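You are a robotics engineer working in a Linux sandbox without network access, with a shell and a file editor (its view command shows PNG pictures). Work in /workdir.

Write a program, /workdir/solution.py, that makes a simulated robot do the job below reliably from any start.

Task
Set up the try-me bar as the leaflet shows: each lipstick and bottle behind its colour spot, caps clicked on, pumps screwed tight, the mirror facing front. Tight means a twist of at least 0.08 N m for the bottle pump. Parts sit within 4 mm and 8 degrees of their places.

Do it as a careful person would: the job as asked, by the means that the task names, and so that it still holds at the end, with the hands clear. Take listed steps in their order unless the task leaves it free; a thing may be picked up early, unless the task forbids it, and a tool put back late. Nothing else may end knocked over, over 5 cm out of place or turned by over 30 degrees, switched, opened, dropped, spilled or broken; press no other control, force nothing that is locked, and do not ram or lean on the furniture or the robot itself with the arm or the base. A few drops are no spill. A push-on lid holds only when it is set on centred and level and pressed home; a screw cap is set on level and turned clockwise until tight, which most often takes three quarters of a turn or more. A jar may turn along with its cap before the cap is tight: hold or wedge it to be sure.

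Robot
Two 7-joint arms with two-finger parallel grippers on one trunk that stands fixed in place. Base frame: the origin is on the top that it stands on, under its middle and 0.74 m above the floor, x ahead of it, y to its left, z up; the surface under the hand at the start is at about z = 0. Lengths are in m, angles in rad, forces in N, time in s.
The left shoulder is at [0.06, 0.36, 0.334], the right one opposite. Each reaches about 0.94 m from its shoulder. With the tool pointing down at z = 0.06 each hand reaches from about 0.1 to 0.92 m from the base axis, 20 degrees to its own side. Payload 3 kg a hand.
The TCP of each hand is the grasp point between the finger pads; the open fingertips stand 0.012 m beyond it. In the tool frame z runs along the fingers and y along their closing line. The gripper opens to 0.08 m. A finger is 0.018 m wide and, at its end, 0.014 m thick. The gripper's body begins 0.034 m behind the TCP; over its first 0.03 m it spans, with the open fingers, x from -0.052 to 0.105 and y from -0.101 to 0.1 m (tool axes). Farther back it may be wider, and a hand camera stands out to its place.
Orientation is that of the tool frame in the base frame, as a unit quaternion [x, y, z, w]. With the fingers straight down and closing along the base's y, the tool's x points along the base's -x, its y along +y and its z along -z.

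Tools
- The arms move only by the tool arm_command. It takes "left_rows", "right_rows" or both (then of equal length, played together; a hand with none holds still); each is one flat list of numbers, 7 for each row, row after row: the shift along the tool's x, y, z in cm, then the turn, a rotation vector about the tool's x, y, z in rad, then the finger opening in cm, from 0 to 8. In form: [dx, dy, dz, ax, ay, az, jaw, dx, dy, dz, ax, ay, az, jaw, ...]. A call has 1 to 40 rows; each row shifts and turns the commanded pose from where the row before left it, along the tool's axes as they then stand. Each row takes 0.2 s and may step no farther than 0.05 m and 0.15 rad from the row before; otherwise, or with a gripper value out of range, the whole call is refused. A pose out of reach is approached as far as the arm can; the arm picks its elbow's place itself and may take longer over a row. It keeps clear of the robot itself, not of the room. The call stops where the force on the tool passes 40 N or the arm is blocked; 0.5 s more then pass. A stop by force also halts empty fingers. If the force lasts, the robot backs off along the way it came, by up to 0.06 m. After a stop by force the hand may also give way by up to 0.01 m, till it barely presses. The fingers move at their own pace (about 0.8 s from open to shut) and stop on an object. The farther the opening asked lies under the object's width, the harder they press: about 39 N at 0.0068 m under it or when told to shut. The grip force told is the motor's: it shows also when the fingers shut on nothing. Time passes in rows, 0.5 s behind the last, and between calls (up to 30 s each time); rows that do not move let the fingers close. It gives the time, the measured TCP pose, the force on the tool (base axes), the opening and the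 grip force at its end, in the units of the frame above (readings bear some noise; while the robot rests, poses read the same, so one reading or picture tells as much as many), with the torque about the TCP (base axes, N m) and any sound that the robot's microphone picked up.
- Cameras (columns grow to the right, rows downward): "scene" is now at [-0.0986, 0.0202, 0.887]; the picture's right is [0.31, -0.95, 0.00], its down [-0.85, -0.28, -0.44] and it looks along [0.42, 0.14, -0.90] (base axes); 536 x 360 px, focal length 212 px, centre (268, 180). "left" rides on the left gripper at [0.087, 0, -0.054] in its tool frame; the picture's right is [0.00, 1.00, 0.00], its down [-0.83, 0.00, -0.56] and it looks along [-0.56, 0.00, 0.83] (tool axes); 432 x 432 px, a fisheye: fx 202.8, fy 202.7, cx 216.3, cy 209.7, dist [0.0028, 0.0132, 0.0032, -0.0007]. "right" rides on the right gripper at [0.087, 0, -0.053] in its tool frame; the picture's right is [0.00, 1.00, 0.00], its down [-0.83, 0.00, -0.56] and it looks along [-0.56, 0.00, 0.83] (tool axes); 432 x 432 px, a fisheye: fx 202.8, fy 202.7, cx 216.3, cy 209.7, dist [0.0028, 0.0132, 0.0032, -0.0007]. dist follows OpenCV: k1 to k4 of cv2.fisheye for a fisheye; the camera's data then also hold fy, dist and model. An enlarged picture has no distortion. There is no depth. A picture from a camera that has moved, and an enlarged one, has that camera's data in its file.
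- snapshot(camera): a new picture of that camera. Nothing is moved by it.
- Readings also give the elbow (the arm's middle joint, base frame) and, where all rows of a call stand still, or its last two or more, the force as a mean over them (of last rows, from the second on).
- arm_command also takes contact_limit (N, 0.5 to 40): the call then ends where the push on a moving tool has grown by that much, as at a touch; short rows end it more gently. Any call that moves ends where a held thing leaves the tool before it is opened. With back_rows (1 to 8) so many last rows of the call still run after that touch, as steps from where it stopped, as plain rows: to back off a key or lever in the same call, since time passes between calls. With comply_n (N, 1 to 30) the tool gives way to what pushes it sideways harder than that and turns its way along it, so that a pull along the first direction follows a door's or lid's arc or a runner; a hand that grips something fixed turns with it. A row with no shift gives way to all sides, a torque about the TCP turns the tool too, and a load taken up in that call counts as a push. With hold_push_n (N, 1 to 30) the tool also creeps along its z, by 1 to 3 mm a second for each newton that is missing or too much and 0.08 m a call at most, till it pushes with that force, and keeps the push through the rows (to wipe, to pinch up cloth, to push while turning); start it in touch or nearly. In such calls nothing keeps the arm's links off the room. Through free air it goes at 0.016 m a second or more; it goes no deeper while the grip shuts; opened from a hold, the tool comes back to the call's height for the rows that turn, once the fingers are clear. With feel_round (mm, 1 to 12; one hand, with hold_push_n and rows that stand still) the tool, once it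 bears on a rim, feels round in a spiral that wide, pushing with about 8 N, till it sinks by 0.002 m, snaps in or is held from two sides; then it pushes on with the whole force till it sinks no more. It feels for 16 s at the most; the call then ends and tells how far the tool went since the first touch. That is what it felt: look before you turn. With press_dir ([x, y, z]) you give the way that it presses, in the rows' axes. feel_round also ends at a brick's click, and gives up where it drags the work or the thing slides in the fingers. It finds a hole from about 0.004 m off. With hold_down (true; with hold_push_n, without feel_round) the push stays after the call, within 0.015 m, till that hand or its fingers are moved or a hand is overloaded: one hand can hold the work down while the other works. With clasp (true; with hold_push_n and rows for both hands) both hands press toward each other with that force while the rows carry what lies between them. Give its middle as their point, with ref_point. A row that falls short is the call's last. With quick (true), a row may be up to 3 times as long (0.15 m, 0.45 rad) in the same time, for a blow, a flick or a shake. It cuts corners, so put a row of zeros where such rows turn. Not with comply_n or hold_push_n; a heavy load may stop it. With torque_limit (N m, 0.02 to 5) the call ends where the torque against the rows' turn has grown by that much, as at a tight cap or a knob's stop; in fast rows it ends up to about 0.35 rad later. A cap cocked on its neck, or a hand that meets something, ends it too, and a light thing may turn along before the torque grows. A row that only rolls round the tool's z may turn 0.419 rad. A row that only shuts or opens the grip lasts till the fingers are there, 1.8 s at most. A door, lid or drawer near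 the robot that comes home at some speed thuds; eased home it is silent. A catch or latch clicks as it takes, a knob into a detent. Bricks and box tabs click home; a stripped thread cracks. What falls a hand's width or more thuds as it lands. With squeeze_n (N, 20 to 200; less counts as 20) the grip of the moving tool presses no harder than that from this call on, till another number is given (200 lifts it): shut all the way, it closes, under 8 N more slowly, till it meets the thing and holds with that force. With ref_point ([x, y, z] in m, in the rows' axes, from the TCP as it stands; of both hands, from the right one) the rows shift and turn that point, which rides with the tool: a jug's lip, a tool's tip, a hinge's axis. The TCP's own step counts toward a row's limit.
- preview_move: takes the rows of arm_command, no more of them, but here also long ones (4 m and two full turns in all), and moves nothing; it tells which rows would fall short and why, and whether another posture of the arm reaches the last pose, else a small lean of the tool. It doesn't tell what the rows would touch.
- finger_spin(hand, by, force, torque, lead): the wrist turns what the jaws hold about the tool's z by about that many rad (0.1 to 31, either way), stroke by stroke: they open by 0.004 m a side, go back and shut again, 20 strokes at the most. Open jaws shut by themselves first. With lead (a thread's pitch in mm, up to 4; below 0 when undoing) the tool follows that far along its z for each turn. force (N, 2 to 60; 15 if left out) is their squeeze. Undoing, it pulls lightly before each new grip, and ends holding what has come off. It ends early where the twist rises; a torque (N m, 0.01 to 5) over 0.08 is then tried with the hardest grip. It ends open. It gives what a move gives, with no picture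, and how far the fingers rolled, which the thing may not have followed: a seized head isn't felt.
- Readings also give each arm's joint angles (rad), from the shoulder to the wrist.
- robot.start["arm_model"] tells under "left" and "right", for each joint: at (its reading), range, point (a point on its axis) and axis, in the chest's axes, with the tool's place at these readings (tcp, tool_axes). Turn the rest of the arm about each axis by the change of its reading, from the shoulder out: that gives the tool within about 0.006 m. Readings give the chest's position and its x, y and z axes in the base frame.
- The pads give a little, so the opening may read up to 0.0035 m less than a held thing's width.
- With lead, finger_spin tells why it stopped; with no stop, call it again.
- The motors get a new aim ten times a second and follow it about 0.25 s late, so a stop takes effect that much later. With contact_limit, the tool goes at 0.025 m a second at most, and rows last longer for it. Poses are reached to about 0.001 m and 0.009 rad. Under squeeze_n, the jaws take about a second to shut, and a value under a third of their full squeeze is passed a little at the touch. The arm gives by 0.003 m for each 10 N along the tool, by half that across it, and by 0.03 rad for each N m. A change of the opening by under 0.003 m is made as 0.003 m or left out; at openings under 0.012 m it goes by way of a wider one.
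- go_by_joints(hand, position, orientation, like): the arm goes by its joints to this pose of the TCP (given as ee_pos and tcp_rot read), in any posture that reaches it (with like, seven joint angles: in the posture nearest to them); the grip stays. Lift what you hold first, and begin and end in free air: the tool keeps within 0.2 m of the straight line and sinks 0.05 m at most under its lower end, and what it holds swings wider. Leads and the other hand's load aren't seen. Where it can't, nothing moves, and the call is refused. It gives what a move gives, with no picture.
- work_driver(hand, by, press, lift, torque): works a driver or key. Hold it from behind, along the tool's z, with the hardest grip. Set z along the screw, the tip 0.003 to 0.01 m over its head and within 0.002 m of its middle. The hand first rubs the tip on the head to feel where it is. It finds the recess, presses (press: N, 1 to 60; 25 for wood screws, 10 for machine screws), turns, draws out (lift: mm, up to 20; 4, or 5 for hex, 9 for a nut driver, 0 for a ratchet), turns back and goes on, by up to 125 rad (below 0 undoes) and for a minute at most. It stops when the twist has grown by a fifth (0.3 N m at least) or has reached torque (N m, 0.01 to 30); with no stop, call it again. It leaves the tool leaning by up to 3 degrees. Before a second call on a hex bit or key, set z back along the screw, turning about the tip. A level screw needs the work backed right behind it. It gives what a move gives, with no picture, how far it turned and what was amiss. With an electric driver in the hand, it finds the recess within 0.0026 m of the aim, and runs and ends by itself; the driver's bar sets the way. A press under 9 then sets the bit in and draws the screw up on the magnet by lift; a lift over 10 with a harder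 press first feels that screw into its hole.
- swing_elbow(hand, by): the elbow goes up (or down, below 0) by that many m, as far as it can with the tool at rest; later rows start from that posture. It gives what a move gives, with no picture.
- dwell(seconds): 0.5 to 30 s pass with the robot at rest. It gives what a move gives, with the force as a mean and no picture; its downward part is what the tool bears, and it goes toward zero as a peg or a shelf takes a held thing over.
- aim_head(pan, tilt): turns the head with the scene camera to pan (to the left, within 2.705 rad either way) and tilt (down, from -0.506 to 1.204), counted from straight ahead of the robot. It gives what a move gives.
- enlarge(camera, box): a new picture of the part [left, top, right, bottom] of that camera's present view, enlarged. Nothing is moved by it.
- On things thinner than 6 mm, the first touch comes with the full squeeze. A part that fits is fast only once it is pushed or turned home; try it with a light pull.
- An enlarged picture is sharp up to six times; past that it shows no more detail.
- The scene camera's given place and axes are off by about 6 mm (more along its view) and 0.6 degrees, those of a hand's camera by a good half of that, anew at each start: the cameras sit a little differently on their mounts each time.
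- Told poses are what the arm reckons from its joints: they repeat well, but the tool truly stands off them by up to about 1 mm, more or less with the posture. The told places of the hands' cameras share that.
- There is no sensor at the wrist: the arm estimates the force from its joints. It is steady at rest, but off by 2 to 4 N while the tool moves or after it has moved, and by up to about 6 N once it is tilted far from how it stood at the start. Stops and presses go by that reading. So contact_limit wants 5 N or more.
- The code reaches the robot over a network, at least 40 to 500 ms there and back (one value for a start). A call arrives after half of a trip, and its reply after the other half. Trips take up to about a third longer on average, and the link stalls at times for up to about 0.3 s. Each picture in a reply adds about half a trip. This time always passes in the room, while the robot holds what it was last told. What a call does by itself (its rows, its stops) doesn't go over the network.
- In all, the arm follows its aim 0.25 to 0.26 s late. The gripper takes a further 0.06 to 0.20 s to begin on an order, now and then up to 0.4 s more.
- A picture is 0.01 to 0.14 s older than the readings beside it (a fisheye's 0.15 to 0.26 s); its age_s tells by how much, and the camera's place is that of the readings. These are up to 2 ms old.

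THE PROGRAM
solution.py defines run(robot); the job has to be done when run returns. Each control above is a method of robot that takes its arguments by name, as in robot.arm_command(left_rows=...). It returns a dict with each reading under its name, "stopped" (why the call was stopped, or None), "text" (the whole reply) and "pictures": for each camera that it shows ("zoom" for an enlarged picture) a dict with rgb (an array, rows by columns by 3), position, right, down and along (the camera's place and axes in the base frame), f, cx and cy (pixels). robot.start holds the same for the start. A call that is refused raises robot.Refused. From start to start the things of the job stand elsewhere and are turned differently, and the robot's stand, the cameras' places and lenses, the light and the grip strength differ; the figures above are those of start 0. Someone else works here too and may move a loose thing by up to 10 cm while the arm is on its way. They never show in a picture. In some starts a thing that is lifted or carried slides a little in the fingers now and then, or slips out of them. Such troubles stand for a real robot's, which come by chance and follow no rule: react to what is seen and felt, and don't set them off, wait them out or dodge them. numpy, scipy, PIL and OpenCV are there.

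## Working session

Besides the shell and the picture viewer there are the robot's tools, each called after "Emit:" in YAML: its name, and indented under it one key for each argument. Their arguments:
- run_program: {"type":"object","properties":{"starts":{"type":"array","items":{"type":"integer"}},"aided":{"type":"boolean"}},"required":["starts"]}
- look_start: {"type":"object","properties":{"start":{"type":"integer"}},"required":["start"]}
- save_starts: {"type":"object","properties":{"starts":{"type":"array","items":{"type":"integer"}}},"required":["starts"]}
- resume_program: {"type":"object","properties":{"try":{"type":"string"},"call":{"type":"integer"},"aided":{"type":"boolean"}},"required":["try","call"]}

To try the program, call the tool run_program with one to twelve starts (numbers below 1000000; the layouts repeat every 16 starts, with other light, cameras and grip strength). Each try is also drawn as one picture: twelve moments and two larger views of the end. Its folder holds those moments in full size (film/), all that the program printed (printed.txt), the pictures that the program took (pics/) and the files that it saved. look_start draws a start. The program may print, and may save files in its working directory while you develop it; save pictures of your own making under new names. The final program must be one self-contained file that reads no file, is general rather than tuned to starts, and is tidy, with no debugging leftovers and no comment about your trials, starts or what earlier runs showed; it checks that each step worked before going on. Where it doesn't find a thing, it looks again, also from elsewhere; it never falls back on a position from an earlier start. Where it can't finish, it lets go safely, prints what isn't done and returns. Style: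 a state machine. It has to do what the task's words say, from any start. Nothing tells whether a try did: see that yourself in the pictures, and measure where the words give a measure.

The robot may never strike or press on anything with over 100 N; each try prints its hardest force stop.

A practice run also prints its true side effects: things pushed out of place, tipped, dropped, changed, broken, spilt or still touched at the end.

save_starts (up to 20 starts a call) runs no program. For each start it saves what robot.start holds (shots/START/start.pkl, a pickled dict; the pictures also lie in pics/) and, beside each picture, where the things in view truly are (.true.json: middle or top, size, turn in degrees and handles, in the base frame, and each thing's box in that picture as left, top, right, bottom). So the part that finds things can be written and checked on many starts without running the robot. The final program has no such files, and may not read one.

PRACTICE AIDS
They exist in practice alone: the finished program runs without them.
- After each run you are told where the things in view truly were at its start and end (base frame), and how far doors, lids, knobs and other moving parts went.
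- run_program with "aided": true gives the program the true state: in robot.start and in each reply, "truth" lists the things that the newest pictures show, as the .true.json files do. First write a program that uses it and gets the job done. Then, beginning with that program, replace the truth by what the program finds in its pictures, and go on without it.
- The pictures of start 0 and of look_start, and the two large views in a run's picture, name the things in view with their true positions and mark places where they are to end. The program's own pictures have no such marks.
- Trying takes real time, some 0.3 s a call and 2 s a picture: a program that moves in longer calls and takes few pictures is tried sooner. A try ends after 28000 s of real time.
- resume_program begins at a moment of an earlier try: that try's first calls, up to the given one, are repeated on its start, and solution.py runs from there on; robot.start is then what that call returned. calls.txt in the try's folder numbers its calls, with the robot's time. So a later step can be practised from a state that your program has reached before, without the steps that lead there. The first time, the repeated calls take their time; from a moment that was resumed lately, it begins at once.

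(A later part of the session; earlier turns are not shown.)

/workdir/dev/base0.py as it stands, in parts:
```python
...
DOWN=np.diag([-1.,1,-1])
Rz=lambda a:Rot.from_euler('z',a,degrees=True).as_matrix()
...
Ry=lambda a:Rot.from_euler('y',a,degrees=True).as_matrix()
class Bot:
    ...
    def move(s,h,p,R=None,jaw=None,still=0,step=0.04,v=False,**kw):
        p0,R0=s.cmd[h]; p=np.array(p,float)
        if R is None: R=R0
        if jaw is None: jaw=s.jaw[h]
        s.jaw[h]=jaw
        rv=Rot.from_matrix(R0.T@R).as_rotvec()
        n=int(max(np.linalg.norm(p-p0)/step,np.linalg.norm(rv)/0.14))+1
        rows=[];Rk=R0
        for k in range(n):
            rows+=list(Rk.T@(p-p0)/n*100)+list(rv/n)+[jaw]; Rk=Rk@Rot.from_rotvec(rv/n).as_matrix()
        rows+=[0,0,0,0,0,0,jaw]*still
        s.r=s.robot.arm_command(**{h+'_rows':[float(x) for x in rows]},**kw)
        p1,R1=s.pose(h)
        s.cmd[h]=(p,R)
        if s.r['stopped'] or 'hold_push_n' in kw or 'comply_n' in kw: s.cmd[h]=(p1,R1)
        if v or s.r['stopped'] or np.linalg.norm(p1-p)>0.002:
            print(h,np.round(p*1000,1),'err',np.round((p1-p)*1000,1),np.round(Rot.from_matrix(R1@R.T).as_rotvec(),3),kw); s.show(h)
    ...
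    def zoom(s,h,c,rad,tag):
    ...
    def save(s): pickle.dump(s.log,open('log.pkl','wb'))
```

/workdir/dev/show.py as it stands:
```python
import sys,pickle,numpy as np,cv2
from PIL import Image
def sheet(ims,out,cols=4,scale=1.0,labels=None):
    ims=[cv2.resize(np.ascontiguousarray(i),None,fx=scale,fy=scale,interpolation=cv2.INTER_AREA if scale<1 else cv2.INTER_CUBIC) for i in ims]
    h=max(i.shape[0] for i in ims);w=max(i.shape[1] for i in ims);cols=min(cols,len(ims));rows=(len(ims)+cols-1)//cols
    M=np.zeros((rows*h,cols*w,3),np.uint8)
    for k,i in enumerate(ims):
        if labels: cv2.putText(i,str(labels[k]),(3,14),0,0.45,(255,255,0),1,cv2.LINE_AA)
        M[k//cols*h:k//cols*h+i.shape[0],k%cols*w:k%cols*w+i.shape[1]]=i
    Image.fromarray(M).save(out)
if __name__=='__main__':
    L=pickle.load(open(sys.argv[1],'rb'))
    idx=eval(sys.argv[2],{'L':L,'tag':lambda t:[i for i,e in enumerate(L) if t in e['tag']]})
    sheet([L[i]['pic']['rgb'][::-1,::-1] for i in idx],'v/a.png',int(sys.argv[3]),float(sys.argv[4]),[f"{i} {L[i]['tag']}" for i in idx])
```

View /workdir/v/a.png

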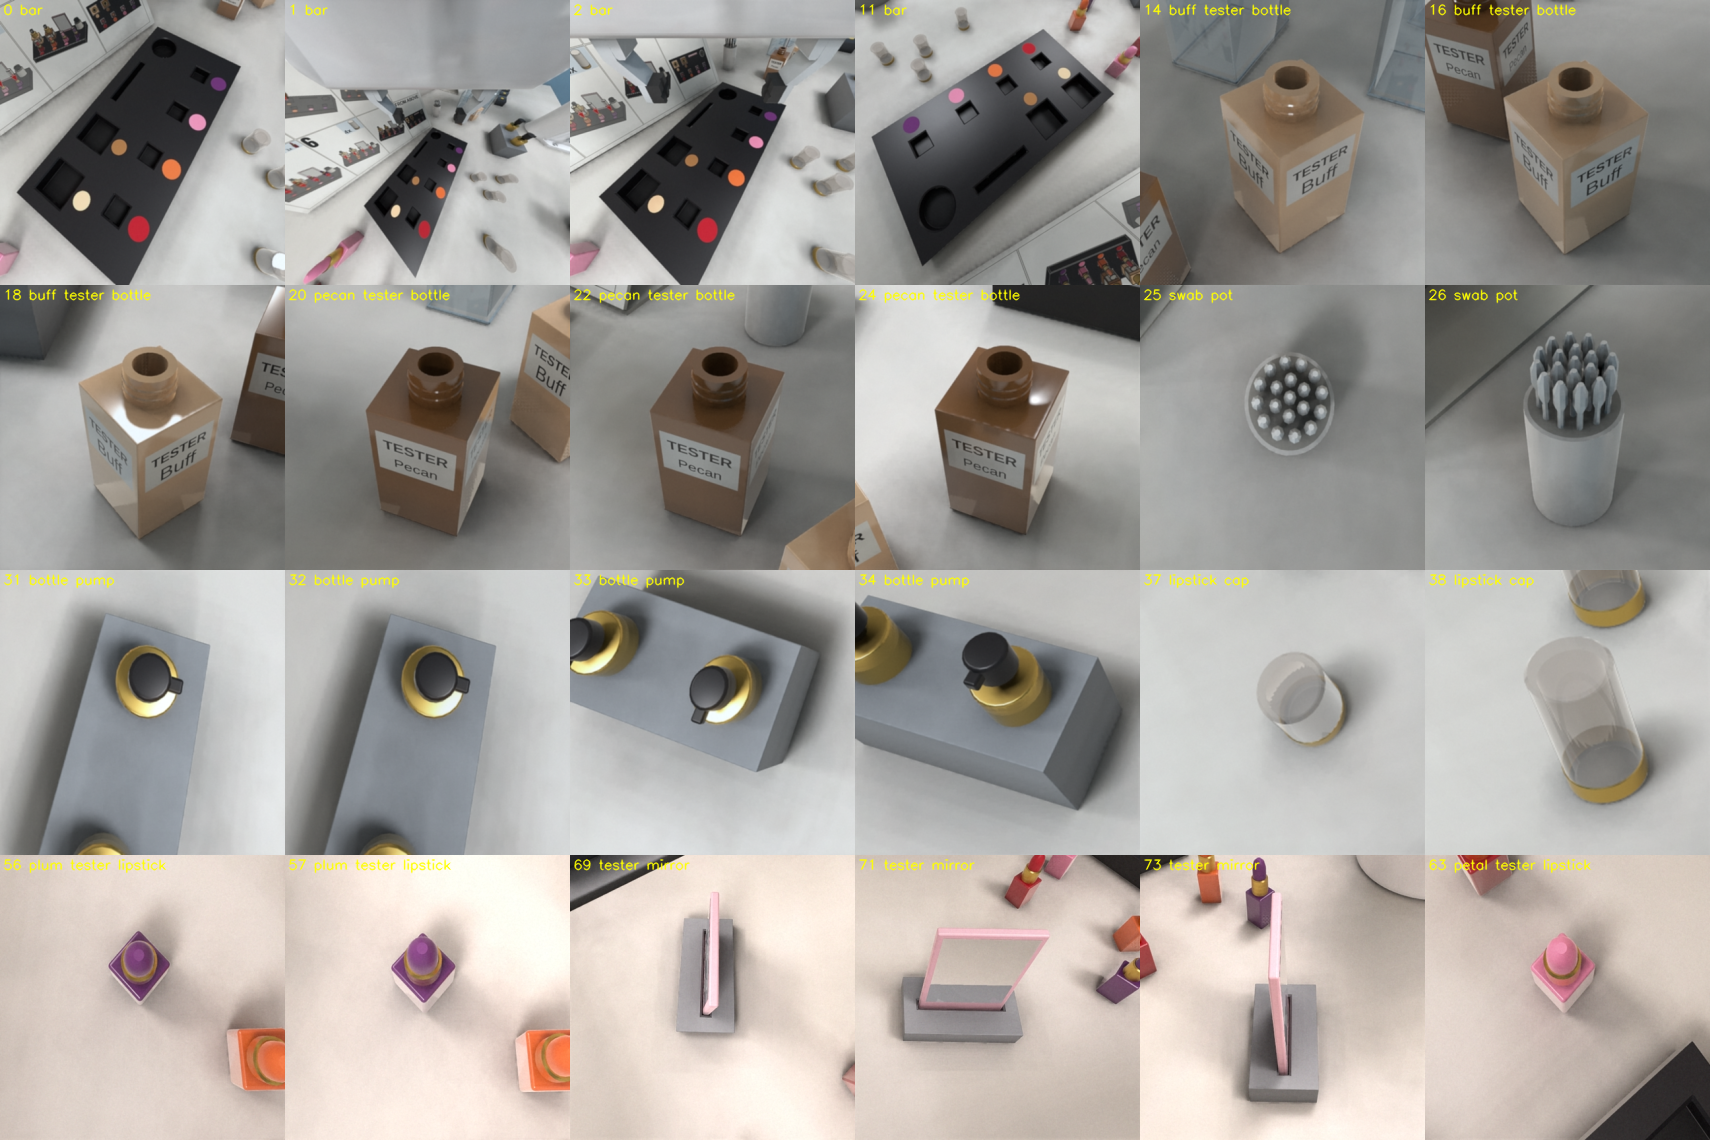

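```bash
cd /workdir; python3 - <<'E'
import re,numpy as np
L=open('runs/006_start1/printed.txt').read().split('\n')
prev={}
for a,b in zip(L[::2],L[1::2]):
    h=a.split()[0]
    e=np.array([float(x) for x in re.search(r'err \[(.*?)\]',a).group(1).split()])
    if np.linalg.norm(e-prev.get(h,0))>4 or not b.endswith('[]'): print(a,'\n',b[:50],b[b.index('stop'):])
    prev[h]=e
E
```

```text
right [ 259.  -242.6  240. ] err [14.6  4.5  1.2] [-0.001 -0.002  0.085] {} 
     t 143.2 p [0.2736, -0.2381, 0.2412] F [2.0, 0. stop None []
right [ 209. -156.  200.] err [ 64.  -78.6  41.2] [-0.003  0.002  0.089] {} 
     t 145.0 p [0.273, -0.2346, 0.2412] F [1.1, 0.6 stop None []
right [ 209. -156.  115.] err [ 64.7 -78.4 122.8] [-0.002  0.001  0.089] {} 
     t 146.1 p [0.2737, -0.2344, 0.2378] F [0.1, 0. stop None []
right [ 284.6 -147.   240. ] err [ 64.4 -70.8 122.1] [-0.003  0.005  0.09 ] {} 
     t 151.9 p [0.349, -0.2178, 0.3621] F [-1.2, -1 stop None []
right [ 198. -197.  200.] err [ 69.5 -78.4 122.3] [-0.003  0.003  0.092] {} 
     t 154.1 p [0.2675, -0.2754, 0.3223] F [3.2, 0. stop None []
right [ 198. -197.  115.] err [ 68.9 -79.  130.5] [-0.002  0.008  0.088] {} 
     t 155.7 p [0.2669, -0.276, 0.2455] F [-0.1, -2 stop None []
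right [ 198. -197.  240.] err [ 68.6 -79.3   7.2] [-0.003  0.003  0.092] {} 
     t 157.4 p [0.2666, -0.2763, 0.2472] F [-0.5, - stop None []
right [ 189.  -121.4  240. ] err [ 61.9 -79.9   7.8] [-0.006  0.006  0.093] {} 
     t 160.8 p [0.2509, -0.2013, 0.2478] F [1.0, -1 stop None []
right [ 239. -208.  200.] err [ 69.  -75.1   7.5] [0.001 0.009 0.093] {} 
     t 163.5 p [0.308, -0.2831, 0.2075] F [-0.4, -0 stop None []
right [ 239. -208.  115.] err [ 69.  -75.   90.4] [-0.003  0.006  0.091] {} 
     t 164.6 p [0.308, -0.283, 0.2054] F [0.1, -1.2 stop None []
right [220.   46.6 240. ] err [ 46.  -76.9  89.9] [-0.002  0.003  0.096] {} 
     t 172.8 p [0.266, -0.0303, 0.3299] F [-0.1, 0. stop None []
right [170. -40. 200.] err [ 54.7 -81.9  90. ] [0.004 0.005 0.093] {} 
     t 174.9 p [0.2247, -0.1219, 0.29] F [-1.2, 0.7 stop None []
right [166.9  53.6 240. ] err [ 46.2 -82.8  90.1] [-0.009  0.005  0.098] {} 
     t 181.2 p [0.2131, -0.0292, 0.3301] F [-1.2, - stop None []
right [192.8 -43.  200. ] err [ 54.7 -80.5  89.9] [-0.002  0.004  0.094] {} 
     t 183.3 p [0.2475, -0.1235, 0.2899] F [-0.1, - stop None []
right [124.4  21.  240. ] err [ 48.9 -86.3  90.3] [-0.005  0.005  0.092] {} 
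     t 189.6 p [0.1733, -0.0653, 0.3303] F [0.6, -1 stop None []
right [211. -29. 200.] err [ 53.1 -78.5  89.5] [0.001 0.012 0.09 ] {} 
     t 191.7 p [0.2641, -0.1075, 0.2895] F [-0.7, 1 stop None []
right [ 380. -300.  330.] err [ 78.9 -61.8  89.4] [-0.004  0.006  0.092] {} 
     t 202.5 p [0.4589, -0.3618, 0.4194] F [-0.3, 1 stop None []
left [244. 335. 200.] err [40.6 68.2 32. ] [-0.001  0.006  0.004] {} 
     t 256.2 p [0.2846, 0.4032, 0.232] F [0.7, 0.2, stop None []
left [244. 335. 110.] err [ 40.6  67.3 120.9] [0.    0.007 0.002] {} 
     t 257.3 p [0.2846, 0.4023, 0.2309] F [0.0, -0. stop None []
left [167. 154.  80.] err [ 40.9  65.9 188.8] [ 0.004  0.007 -0.003] {} 
     t 352.3 p [0.2079, 0.2199, 0.2688] F [0.6, -0. stop None []
```

```bash
cd /workdir; python3 - <<'E'
s=open('dev/base0.py').read()
s=s.replace("if s.r['stopped'] or 'hold_push_n'","if s.r['stopped'] or np.linalg.norm(p1-p)>0.004 or 'hold_push_n'")
s+='''    def prev(s,h,poses):
        p0,R0=s.cmd[h]; rows=[]
        for p,R in poses:
            rows+=list(R0.T@(np.array(p)-p0)*100)+list(Rot.from_matrix(R0.T@R).as_rotvec())+[s.jaw[h]]; p0,R0=np.array(p),R
        return s.robot.preview_move(**{h+'_rows':[float(x) for x in rows]})['text']
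'''
open('dev/base0.py','w').write(s)
E
cat dev/base0.py - > solution.py <<'E'
def run(robot):
    b=Bot(robot)
    b.move('left',[0.42,0.36,0.28],DOWN); b.move('right',[0.42,-0.36,0.28],DOWN)
    t=time.time();n=0;seen={}
    def test(h,x,y,z,yaws,tilt=0):
        nonlocal n
        out=''
        for yaw in yaws:
            sh=np.array([0.06,0.36 if h=='left' else -0.36]); d=np.array([x,y])-sh; d/=np.linalg.norm(d)
            R=Rot.from_rotvec(np.radians(tilt)*np.array([-d[1],d[0],0])).as_matrix()@Rz(yaw)@DOWN
            tx=b.prev(h,[(b.cmd[h][0],Rz(yaw/2)@DOWN),(b.cmd[h][0],R),([*b.cmd[h][0][:2],z+0.12],R),([x,y,z+0.10],R),([x,y,z],R)]);n+=1
            if tx=='every row is in reach': out+='.'
            else:
                key=''.join(c for c in tx if not c.isdigit() and c!='-')
                if key not in seen: seen[key]=(chr(65+len(seen)),tx)
                out+=seen[key][0]
        print(h,x,y,z,tilt,out)
    for x in (0.22,0.26,0.30,0.34):
        test('left',x,0.36,0.04,range(-200,130,20))
    for x in (0.22,0.26,0.30):
        test('left',x,0.36,0.04,range(-200,130,20),20)
    for x,y in ((0.15,0.08),(0.15,0.0),(0.17,0.22),(0.2,0.2),(0.2,0.0)):
        test('left',x,y,0.035,range(-280,50,20))
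    b.move('left',[0.3,0.7,0.35],Rz(50)@DOWN)
    for x,y in ((0.15,0.08),(0.17,0.22),(0.22,0.34),(0.26,0.36),(0.3,0.4),(0.4,0.3),(0.45,0.35)):
        test('right',x,y,0.04,range(-60,270,20))
    print(n,time.time()-t)
    for v in list(seen.values())[:22]: print(v)
E
```

```text
(no output)
```

Emit:
run_program:
  starts: [1]

```text
start 1: the program ran to its end; ended at 144 s after 326 calls; force stops 0; side effects: none; picture: runs/007_start1/film.png
truly, at the start (base frame, m): try-me bar middle [0.366, 0.098, 0.016], turned -84.0 degrees; ruby tester lipstick middle [0.382, 0.364, 0.035], turned -84.0 degrees; coral tester lipstick middle [0.287, 0.307, 0.035], turned -119.0 degrees; petal tester lipstick middle [0.391, 0.298, 0.035], turned -73.0 degrees; plum tester lipstick middle [0.259, 0.361, 0.035], turned -73.0 degrees; buff tester bottle middle [0.354, -0.248, 0.037], turned -114.0 degrees; pecan tester bottle middle [0.389, -0.18, 0.037], turned -83.0 degrees; tester mirror middle [0.315, 0.497, 0.067], turned -121.0 degrees; swab pot middle [0.514, -0.15, 0.039], turned 26.0 degrees; lipstick cap middle [0.182, 0.128, 0.021], turned 80.0 degrees; lipstick cap middle [0.204, 0.047, 0.021], turned 81.0 degrees; lipstick cap middle [0.245, 0.03, 0.021], turned 93.0 degrees; lipstick cap middle [0.185, -0.014, 0.021], turned 86.0 degrees; bottle pump middle [0.203, -0.122, 0.052], turned -71.0 degrees; bottle pump middle [0.224, -0.182, 0.052], turned -71.0 degrees; try-me bar leaflet middle [0.595, 0.136, 0.133], turned -96.0 degrees
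truly, at the end (base frame, m): try-me bar middle [0.366, 0.098, 0.016], turned -84.0 degrees; ruby tester lipstick middle [0.382, 0.364, 0.035], turned -84.0 degrees; coral tester lipstick middle [0.287, 0.307, 0.035], turned -119.0 degrees; petal tester lipstick middle [0.391, 0.298, 0.035], turned -73.0 degrees; plum tester lipstick middle [0.259, 0.361, 0.035], turned -73.0 degrees; buff tester bottle middle [0.354, -0.248, 0.037], turned -114.0 degrees; pecan tester bottle middle [0.389, -0.18, 0.037], turned -83.0 degrees; tester mirror middle [0.315, 0.497, 0.067], turned -121.0 degrees; swab pot middle [0.514, -0.15, 0.039], turned 26.0 degrees; lipstick cap middle [0.204, 0.047, 0.021], turned 81.0 degrees; lipstick cap middle [0.245, 0.03, 0.021], turned 93.0 degrees; lipstick cap middle [0.185, -0.014, 0.021], turned 86.0 degrees; bottle pump middle [0.203, -0.122, 0.052], turned -71.0 degrees; bottle pump middle [0.224, -0.182, 0.052], turned -71.0 degrees; tall security case middle [0.335, -0.36, 0.054], turned -84.0 degrees; broad security case middle [0.445, -0.34, 0.038], turned -86.0 degrees
.165 m and 0.0 rad; no clear posture reaches the last pose from here; it does with the tool turned by [0.489, 0.175, 0.0] rad about the base axes)')
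('H', 'left hand would fall short: row 4, 5 (row 4: joint 4 at its end (1 is at the shoulder); short by 0.165 m and 0.0 rad; another posture of the arm reaches the last pose)')
('I', 'left hand would fall short: row 4, 5 (row 4: joint 4, 7 at its end (1 is at the shoulder); short by 0.135 m and 0.0 rad; another posture of the arm reaches the last pose)')
('J', "right hand would fall short: row 4 (row 4: the arm would meet the robot's body; short by 0.417 m and 0.0 rad; another posture of the arm reaches the last pose)")
('K', 'right hand would fall short: row 4, 5 (row 4: the arm would meet the other arm; short by 0.036 m and 0.0 rad; no clear posture reaches the last pose from here; it does with the tool turned by [0.14, 0.506, 0.0] rad about the base axes)')
('L', 'right hand would fall short: row 4, 5 (row 4: the arm would meet the other arm; short by 0.017 m and 0.0 rad; another posture of the arm reaches the last pose)')
('M', 'right hand would fall short: row 4, 5 (row 4: joint 1 at its end (1 is at the shoulder); short by 0.148 m and 0.0 rad; no clear posture reaches the last pose from here; it does with the tool turned by [0.052, 0.262, 0.0] rad about the base axes)')
('N', 'right hand would fall short: row 4, 5 (row 4: the arm would meet the other arm; short by 0.083 m and 0.0 rad; no clear posture reaches the last pose from here)')
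('O', 'right hand would fall short: row 4, 5 (row 4: joint 1 at its end (1 is at the shoulder); short by 0.249 m and 0.0 rad; no clear posture reaches the last pose from here)')
('P', 'right hand would fall short: row 4 (row 4: the arm would meet the other arm; short by 0.024 m and 0.0 rad; another posture of the arm reaches the last pose)')
('Q', 'right hand would fall short: row 4, 5 (row 4: joint 1 at its end (1 is at the shoulder); short by 0.295 m and 0.0 rad; another posture of the arm reaches the last pose)')
('R', 'right hand would fall short: row 4, 5 (row 4: the arm is stretched; short by 0.003 m and 0.0 rad; no clear posture reaches the last pose from here; it does with the tool turned by [0.524, 0.052, 0.0] rad about the base axes)')
('S', 'right hand would fall short: row 5 (row 5: the arm is stretched; short by 0.09 m and 0.0 rad; no clear posture reaches the last pose from here; it does with the tool turned by [0.524, -0.087, 0.0] rad about the base axes)')
```

```bash
cd /workdir; cat $(ls -d runs/* | tail -1)/printed.txt | cut -c1-420 | head -34
```

```text
left 0.22 0.36 0.04 0 AAAABCCBBBCCBBCCB
left 0.26 0.36 0.04 0 AAAAABBAABBBAABBA
left 0.3 0.36 0.04 0 AAAAAAAAAAAAAAAAA
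left 0.34 0.36 0.04 0 DD...............
left 0.22 0.36 0.04 20 AAAABBBBABBBABBBB
left 0.26 0.36 0.04 20 DD...............
left 0.3 0.36 0.04 20 .................
left 0.15 0.08 0.035 0 EAAAA............
left 0.15 0.0 0.035 0 EAD.D.DD.DD.DD...
left 0.17 0.22 0.035 0 FAAAABGGGHGGGGGGG
left 0.2 0.2 0.035 0 EAAAAIHHHHHGGHHHH
left 0.2 0.0 0.035 0 E................
right 0.15 0.08 0.04 0 ................J
right 0.17 0.22 0.04 0 KKKKKKKLLLLLKKKKM
right 0.22 0.34 0.04 0 KKNNKKNNNKLLLLKNO
right 0.26 0.36 0.04 0 LKKKKLLKKLLLLLLLM
right 0.3 0.4 0.04 0 KLPPPPPPPPPPPPPPQ
right 0.4 0.3 0.04 0 ................Q
right 0.45 0.35 0.04 0 MRRRRRRSRRRRRRRMM
323 179.85768055915833
('A', "left hand would fall short: row 4, 5 (row 4: the arm would meet the robot's body; short by 0.116 m and 0.0 rad; another posture of the arm reaches the last pose)")
('B', "left hand would fall short: row 4, 5 (row 4: the arm would meet the robot's body; short by 0.116 m and 0.0 rad; no clear posture reaches the last pose from here; it does with the tool turned by [-0.14, 0.506, 0.0] rad about the base axes)")
('C', "left hand would fall short: row 4, 5 (row 4: the arm would meet the robot's body; short by 0.116 m and 0.0 rad; no clear posture reaches the last pose from here)")
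('D', "left hand would fall short: row 5 (row 5: the arm would meet the robot's body; short by 0.056 m and 0.0 rad; another posture of the arm reaches the last pose)")
('E', 'left hand would fall short: row 2, 3, 4, 5 (row 2: joint 2, 7 at its end (1 is at the shoulder); short by 0.002 m and 0.244 rad; another posture of the arm reaches the last pose)')
('F', 'left hand would fall short: row 2, 3, 4, 5 (row 2: joint 2, 7 at its end (1 is at the shoulder); short by 0.002 m and 0.244 rad; no clear posture reaches the last pose from here; it does with the tool turned by [0.052, 0.262, 0.0] rad about the base axes)')
('G', 'left hand would fall short: row 4, 5 (row 4: joint 4 at its end (1 is at the shoulder); short by 0.165 m and 0.0 rad; no clear posture reaches the last pose from here; it does with the tool turned by [0.489, 0.175, 0.0] rad about the base axes)')
('H', 'left hand would fall short: row 4, 5 (row 4: joint 4 at its end (1 is at the shoulder); short by 0.165 m and 0.0 rad; another posture of the arm reaches the last pose)')
('I', 'left hand would fall short: row 4, 5 (row 4: joint 4, 7 at its end (1 is at the shoulder); short by 0.135 m and 0.0 rad; another posture of the arm reaches the last pose)')
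('J', "right hand would fall short: row 4 (row 4: the arm would meet the robot's body; short by 0.417 m and 0.0 rad; another posture of the arm reaches the last pose)")
('K', 'right hand would fall short: row 4, 5 (row 4: the arm would meet the other arm; short by 0.036 m and 0.0 rad; no clear posture reaches the last pose from here; it does with the tool turned by [0.14, 0.506, 0.0] rad about the base axes)')
('L', 'right hand would fall short: row 4, 5 (row 4: the arm would meet the other arm; short by 0.017 m and 0.0 rad; another posture of the arm reaches the last pose)')
('M', 'right hand would fall short: row 4, 5 (row 4: joint 1 at its end (1 is at the shoulder); short by 0.148 m and 0.0 rad; no clear posture reaches the last pose from here; it does with the tool turned by [0.052, 0.262, 0.0] rad about the base axes)')
('N', 'right hand would fall short: row 4, 5 (row 4: the arm would meet the other arm; short by 0.083 m and 0.0 rad; no clear posture reaches the last pose from here)')
```

```bash
cd /workdir; cat > dev/cal0.py <<'E'
import pickle,numpy as np,cv2,sys
from scipy.optimize import least_squares
from scipy.spatial.transform import Rotation as Rot
from scipy.ndimage import map_coordinates
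sys.path.insert(0,'dev'); from show import sheet
np.set_printoptions(precision=3,suppress=True,linewidth=150)
def cam(p,d=np.zeros(7)):
    A=np.array([p['right'],p['down'],p['along']]).T
    return p['position']+A@d[:3], A@Rot.from_rotvec(d[3:6]).as_matrix()
def proj(p,X,d=np.zeros(7),off=0.5):
    C,A=cam(p,d); q=(X-C)@A
    return q[...,:2]/q[...,2:]*p['f']*(1+d[6])+[p['cx']-off,p['cy']-off]
def ortho(p,d,c,yaw,z,w,h,s):
    u,v=np.meshgrid(np.arange(-w/2,w/2,s)+s/2,-(np.arange(-h/2,h/2,s)+s/2))
    X=np.stack([c[0]+u*np.cos(yaw)-v*np.sin(yaw),c[1]+u*np.sin(yaw)+v*np.cos(yaw),u*0+z],-1)
    m=proj(p,X,d).astype(np.float32)
    return cv2.remap(p['rgb'],m[...,0],m[...,1],cv2.INTER_CUBIC)
def W(b,S):
    c,s=np.cos(b[2]),np.sin(b[2]); return np.c_[b[0]+S[:,0]*c-S[:,1]*s,b[1]+S[:,0]*s+S[:,1]*c,np.full(len(S),b[3])]
if __name__=='__main__':
    L=pickle.load(open('runs/006_start1/log.pkl','rb'))
    S0=np.array([[-.099,-.057],[-.033,-.057],[.033,-.057],[.099,-.057],[-.113,.008],[-.047,.008]])
    b0=np.array([.366,.098,np.radians(-84),.032]); out={}
    for h in ('right','left'):
        obs=[]
        for e in L:
            if e['tag']!='bar' or e['hand']!=h: continue
            p=e['pic']
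            for k,c in enumerate(W(b0,S0)):
                im=ortho(p,np.zeros(7),c,0,.032,.05,.05,.0002).astype(float)
                g=im@[.3,.59,.11] if k!=3 else im[...,2]
                col=im.max(-1)-im.min(-1)
                n,lab,st,ce=cv2.connectedComponentsWithStats((col>0.55*np.percentile(col[60:190,60:190],90)).astype(np.uint8))
                if n<2: continue
                j=1+np.argmax(st[1:,4]); 
                if abs(st[j,2]-st[j,3])>8 or not 70<st[j,2]<120: continue
                X=c+[(ce[j,0]-124.5)*.0002,-(ce[j,1]-124.5)*.0002,0]
                obs.append((p,k,proj(p,X),np.sqrt(st[j,4]/np.pi)*.2))
        print(h,len(obs),[np.median([o[3] for o in obs if o[1]==k]) for k in range(6)])
        for usef in (0,1):
            def res(x):
                d=x[:7].copy(); d[6]*=usef; P=x[7:25].reshape(6,3)
                return np.concatenate([(proj(p,P[k],d)-u)/p['f']*((P[k]-p['position'])@p['along'])*1000 for p,k,u,_ in obs])
            r=least_squares(res,np.r_[np.zeros(7),W(b0,S0).ravel()],loss='soft_l1',f_scale=0.3,x_scale=0.001)
            P=r.x[7:25].reshape(6,3)
            print('d',r.x[:7]*1000,'rms',np.sqrt(np.mean(r.fun**2)),np.abs(r.fun).max())
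            ex=P[3]-P[0]; yaw=np.arctan2(ex[1],ex[0]); o=P[:4].mean(0)
            print(o*1000,np.degrees(yaw)); print((((P-o)@Rot.from_euler('z',yaw).as_matrix())*1000).T)
            if not usef: out[h]=(np.r_[r.x[:6],0],o,yaw)
    pickle.dump(out,open('dev/cal1.pkl','wb'))
    d,o,yaw=out['right']; c=o+Rot.from_euler('z',yaw).apply([0,.057,0])
    ims=[ortho(e['pic'],d,c,yaw,o[2],.32,.18,.0002) for e in L if e['tag']=='bar' and e['hand']=='right' and e['pic']['f']>250]
    m=np.median(ims,0); m=(255*(m/255)**0.5).astype(np.uint8)
    sheet([m],'v/a.png',1)
E
python3 dev/cal0.py
```

```text
right 78 [np.float64(10.222268311701411), np.float64(10.357758639753333), np.float64(10.495139494787049), np.float64(10.397632891358622), np.float64(8.959785337582145), np.float64(8.989578071541555)]
d [    2.169    15.315   -26.06      3.053     2.198    -1.958 -6336.167] rms 0.15189513531837018 0.5465734736786199
[311.366  90.895  58.372] -83.51551215489617
[[ -99.086  -33.063   33.017   99.132 -112.166  -46.092]
 [  -0.018    0.023    0.012   -0.018   64.176   64.083]
 [   0.115   -0.015    0.004   -0.104    0.004    0.053]]
d [  2.162  14.4   -24.758   3.177   2.253  -2.021   0.65 ] rms 0.1515906776196142 0.546133086475121
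[311.381  90.897  56.719] -83.5109836366686
[[ -99.067  -33.053   33.008   99.113 -112.137  -46.076]
 [  -0.018    0.024    0.013   -0.018   64.16    64.065]
 [   0.104   -0.008    0.012   -0.108   -0.007    0.06 ]]
left 78 [np.float64(10.07422076941139), np.float64(10.100726940157752), np.float64(10.213545706567915), np.float64(10.102617576943643), np.float64(8.869806732346861), np.float64(8.778180748160295)]
d [       -3.272       114.806      -183.543         1.593         7.177        -6.29  -99771596.43 ] rms 0.10086664173082993 0.36317477897508704
[311.277  91.022 240.153] -83.59945082090631
[[ -99.346  -33.109   33.074   99.381 -112.302  -46.179]
 [  -0.064    0.091    0.037   -0.064   64.04    64.233]
 [   0.214    0.003   -0.001   -0.216    0.292   -0.026]]
d [  -3.268  114.477 -183.329   -0.72     7.22    -6.762   -7.996] rms 0.09473141569452387 0.41612608170399923
[310.971  90.995 239.999] -83.57825064809343
[[ -99.824  -33.351   33.299   99.876 -112.843  -46.51 ]
 [  -0.021    0.053   -0.01    -0.021   64.324   64.619]
 [   0.28    -0.184   -0.162    0.066    0.652   -0.07 ]]
```

View /workdir/v/a.png

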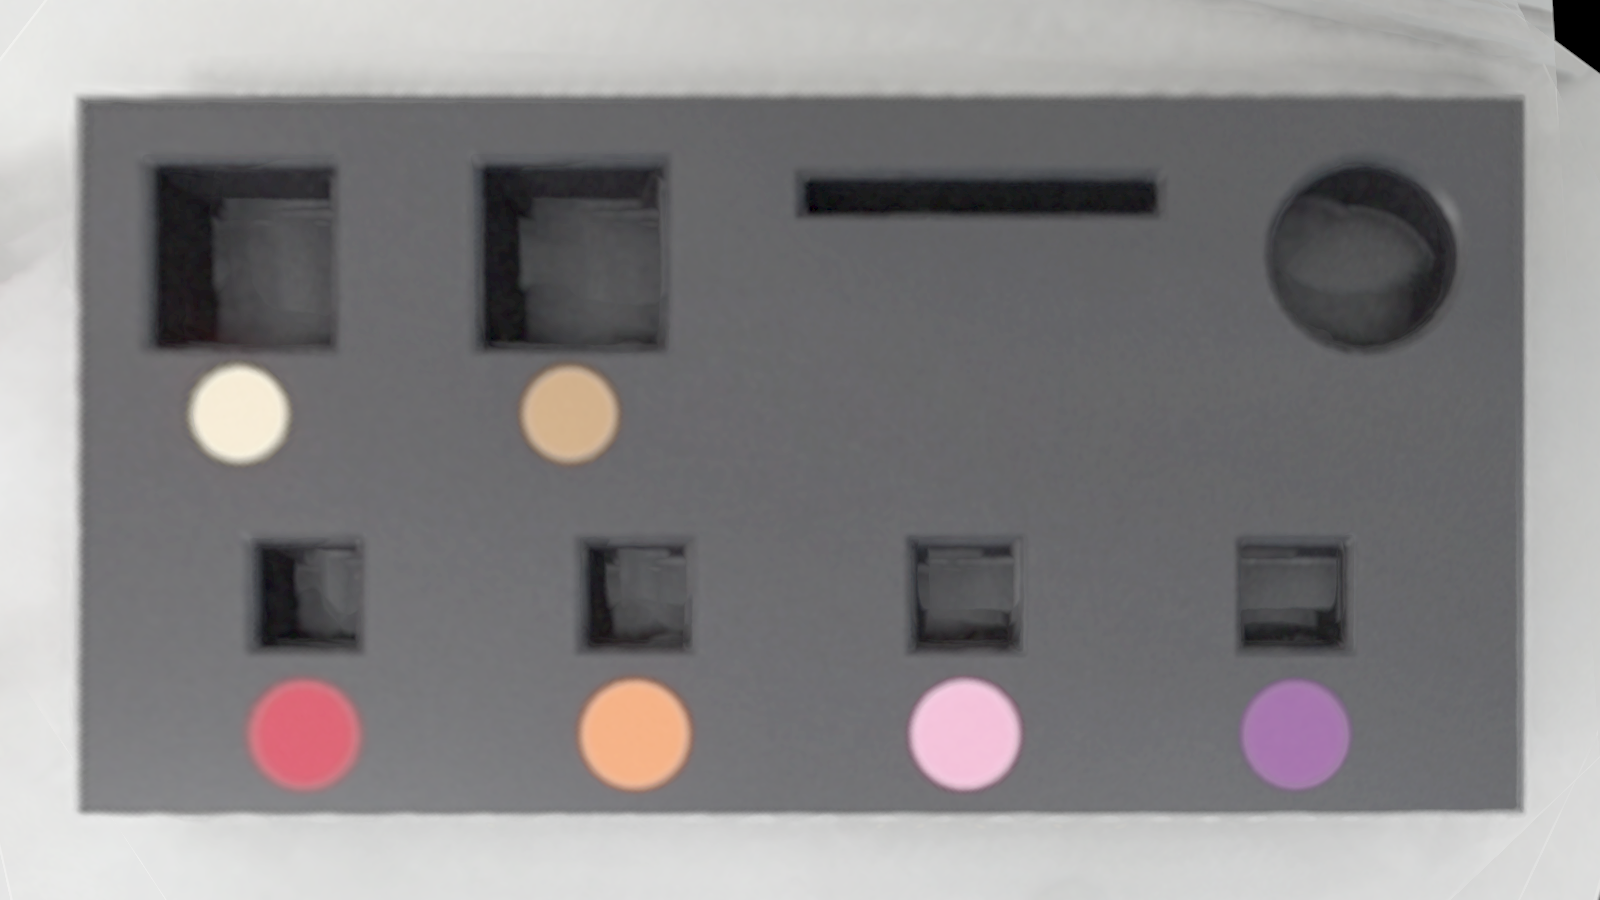

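```bash
cd /workdir; cat dev/base0.py - > solution.py <<'E'
def run(robot):
    b=Bot(robot)
    bar=np.array([0.382,0.073,0.032])
    def view(h,c,yaw,tilt,dist,el,rad,tag):
        R=Rz(yaw)@Ry(tilt)@DOWN
        C=np.array(c)+dist*(Rz(yaw)@[-np.cos(np.radians(el)),0,np.sin(np.radians(el))])
        p=C-R@[0.087,0,-0.0535]
        b.move(h,[*b.cmd[h][0][:2],max(0.2,p[2])]); b.move(h,[*p[:2],max(0.2,p[2])],R); b.move(h,p,R)
        b.zoom(h,c,rad,tag)
    for h,park,yaws in (('right',[0.42,-0.36,0.3],[-30,30,90,150]),('left',[0.42,0.4,0.3],[30,-30,-90,-150])):
        b.move(h,park,DOWN)
        for yaw in yaws:
            for tilt in (0,30):
                view(h,bar,yaw,tilt,0.27,75,0.14,'bar')
        b.move(h,[0.35,0.1,0.26],Rz(yaws[2])@DOWN)
        if h=='right':
            view(h,[.357,-.185,.07],90,0,0.16,55,0.035,'pump')
            view(h,[.357,-.185,.07],0,0,0.16,35,0.035,'pump')
            view(h,[.357,-.185,.07],-70,0,0.16,20,0.035,'pump')
            view(h,[.3535,-.2165,.04],0,0,0.2,50,0.08,'holder')
            view(h,[.238,.028,.021],90,0,0.14,55,0.03,'cap')
            view(h,[.238,.028,.021],100,0,0.16,22,0.03,'cap')
            view(h,[.437,-.122,.04],-60,0,0.16,28,0.05,'pecan')
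            view(h,[.437,-.122,.065],-60,0,0.12,65,0.03,'pecan')
            view(h,[.556,-.183,.04],100,0,0.2,35,0.05,'pot')
            view(h,[.556,-.183,.04],30,0,0.2,55,0.05,'pot')
            view(h,[.05,0,.1],150,-20,0.4,30,0.2,'pole')
            view(h,[.05,0,.1],120,-20,0.33,30,0.2,'pole')
            view(h,[.64,.122,.13],60,-10,0.45,25,0.28,'leaflet')
            view(h,[.4,-.45,.05],-60,0,0.35,55,0.25,'cases')
        else:
            view(h,[.482,.341,.035],-80,0,0.16,20,0.045,'ruby')
            view(h,[.482,.341,.035],0,0,0.16,55,0.045,'ruby')
            view(h,[.393,.485,.067],-147,0,0.2,35,0.085,'mirror')
            view(h,[.393,.485,.067],-57,0,0.2,35,0.085,'mirror')
            view(h,[.393,.485,.067],40,0,0.2,50,0.085,'mirror')
        b.move(h,[*b.cmd[h][0][:2],0.3]);b.move(h,park,DOWN)
    b.save()
E
```

```text
(no output)
```

Emit:
run_program:
  starts: [6]
  aided: true

```text
start 6: the program ran to its end; ended at 176 s after 148 calls; force stops 0; side effects: none; picture: runs/008_start6/film.png
truly, at the start (base frame, m): try-me bar middle [0.382, 0.073, 0.016], turned -78.0 degrees; ruby tester lipstick middle [0.482, 0.341, 0.035], turned -90.0 degrees; coral tester lipstick middle [0.302, 0.306, 0.035], turned -103.0 degrees; petal tester lipstick middle [0.355, 0.327, 0.035], turned -107.0 degrees; plum tester lipstick middle [0.229, 0.253, 0.035], turned -43.0 degrees; buff tester bottle middle [0.438, -0.183, 0.037], turned -11.0 degrees; pecan tester bottle middle [0.437, -0.122, 0.037], turned -82.0 degrees; tester mirror middle [0.393, 0.485, 0.067], turned -57.0 degrees; swab pot middle [0.556, -0.183, 0.039], turned 88.0 degrees; lipstick cap middle [0.193, 0.102, 0.021], turned 28.0 degrees; lipstick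 cap middle [0.216, 0.177, 0.021], turned 35.0 degrees; lipstick cap middle [0.238, 0.028, 0.021], turned 73.0 degrees; lipstick cap middle [0.146, 0.08, 0.021], turned -89.0 degrees; bottle pump middle [0.357, -0.185, 0.052], turned -96.0 degrees; bottle pump middle [0.35, -0.248, 0.052], turned -96.0 degrees; try-me bar leaflet middle [0.642, 0.122, 0.133], turned -90.0 degrees
truly, at the end (base frame, m): try-me bar middle [0.382, 0.073, 0.016], turned -78.0 degrees; ruby tester lipstick middle [0.482, 0.341, 0.035], turned -90.0 degrees; coral tester lipstick middle [0.302, 0.306, 0.035], turned -103.0 degrees; petal tester lipstick middle [0.355, 0.327, 0.035], turned -107.0 degrees; plum tester lipstick middle [0.229, 0.253, 0.035], turned -43.0 degrees; buff tester bottle middle [0.438, -0.183, 0.037], turned -11.0 degrees; pecan tester bottle middle [0.437, -0.122, 0.037], turned -82.0 degrees; tester mirror middle [0.393, 0.485, 0.067], turned -57.0 degrees; swab pot middle [0.556, -0.183, 0.039], turned 88.0 degrees; lipstick cap middle [0.193, 0.102, 0.021], turned 28.0 degrees; lipstick cap middle [0.216, 0.177, 0.021], turned 35.0 degrees; lipstick cap middle [0.238, 0.028, 0.021], turned 73.0 degrees; lipstick cap middle [0.146, 0.08, 0.021], turned -89.0 degrees; bottle pump middle [0.357, -0.185, 0.052], turned -96.0 degrees; bottle pump middle [0.35, -0.248, 0.052], turned -96.0 degrees; tall security case middle [0.335, -0.36, 0.054], turned -84.0 degrees
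right [ 142.9 -160.9  244.5] err [37.3 11.1 -0.5] [ 0.002 -0.004  0.165] {}
    t 98.0 p [0.1802, -0.1498, 0.244] F [1.3, 0.0, -1.0] T [0.21, 0.05, 0.1] open 0.08 0.0 stop None []
right [ 142.9 -160.9  244.5] err [37.4 11.1 -0.3] [ 0.002 -0.001  0.168] {}
    t 98.8 p [0.1803, -0.1498, 0.2442] F [1.2, -0.1, -0.9] T [0.2, 0.06, 0.07] open 0.08 0.0 stop None []
```

```bash
cd /workdir; D=$(ls -d runs/* | tail -1); python3 dev/show.py $D/log.pkl "[i for i in range(len(L)) if L[i]['tag']!='bar']" 5 0.8
```

```text
(no output)
```

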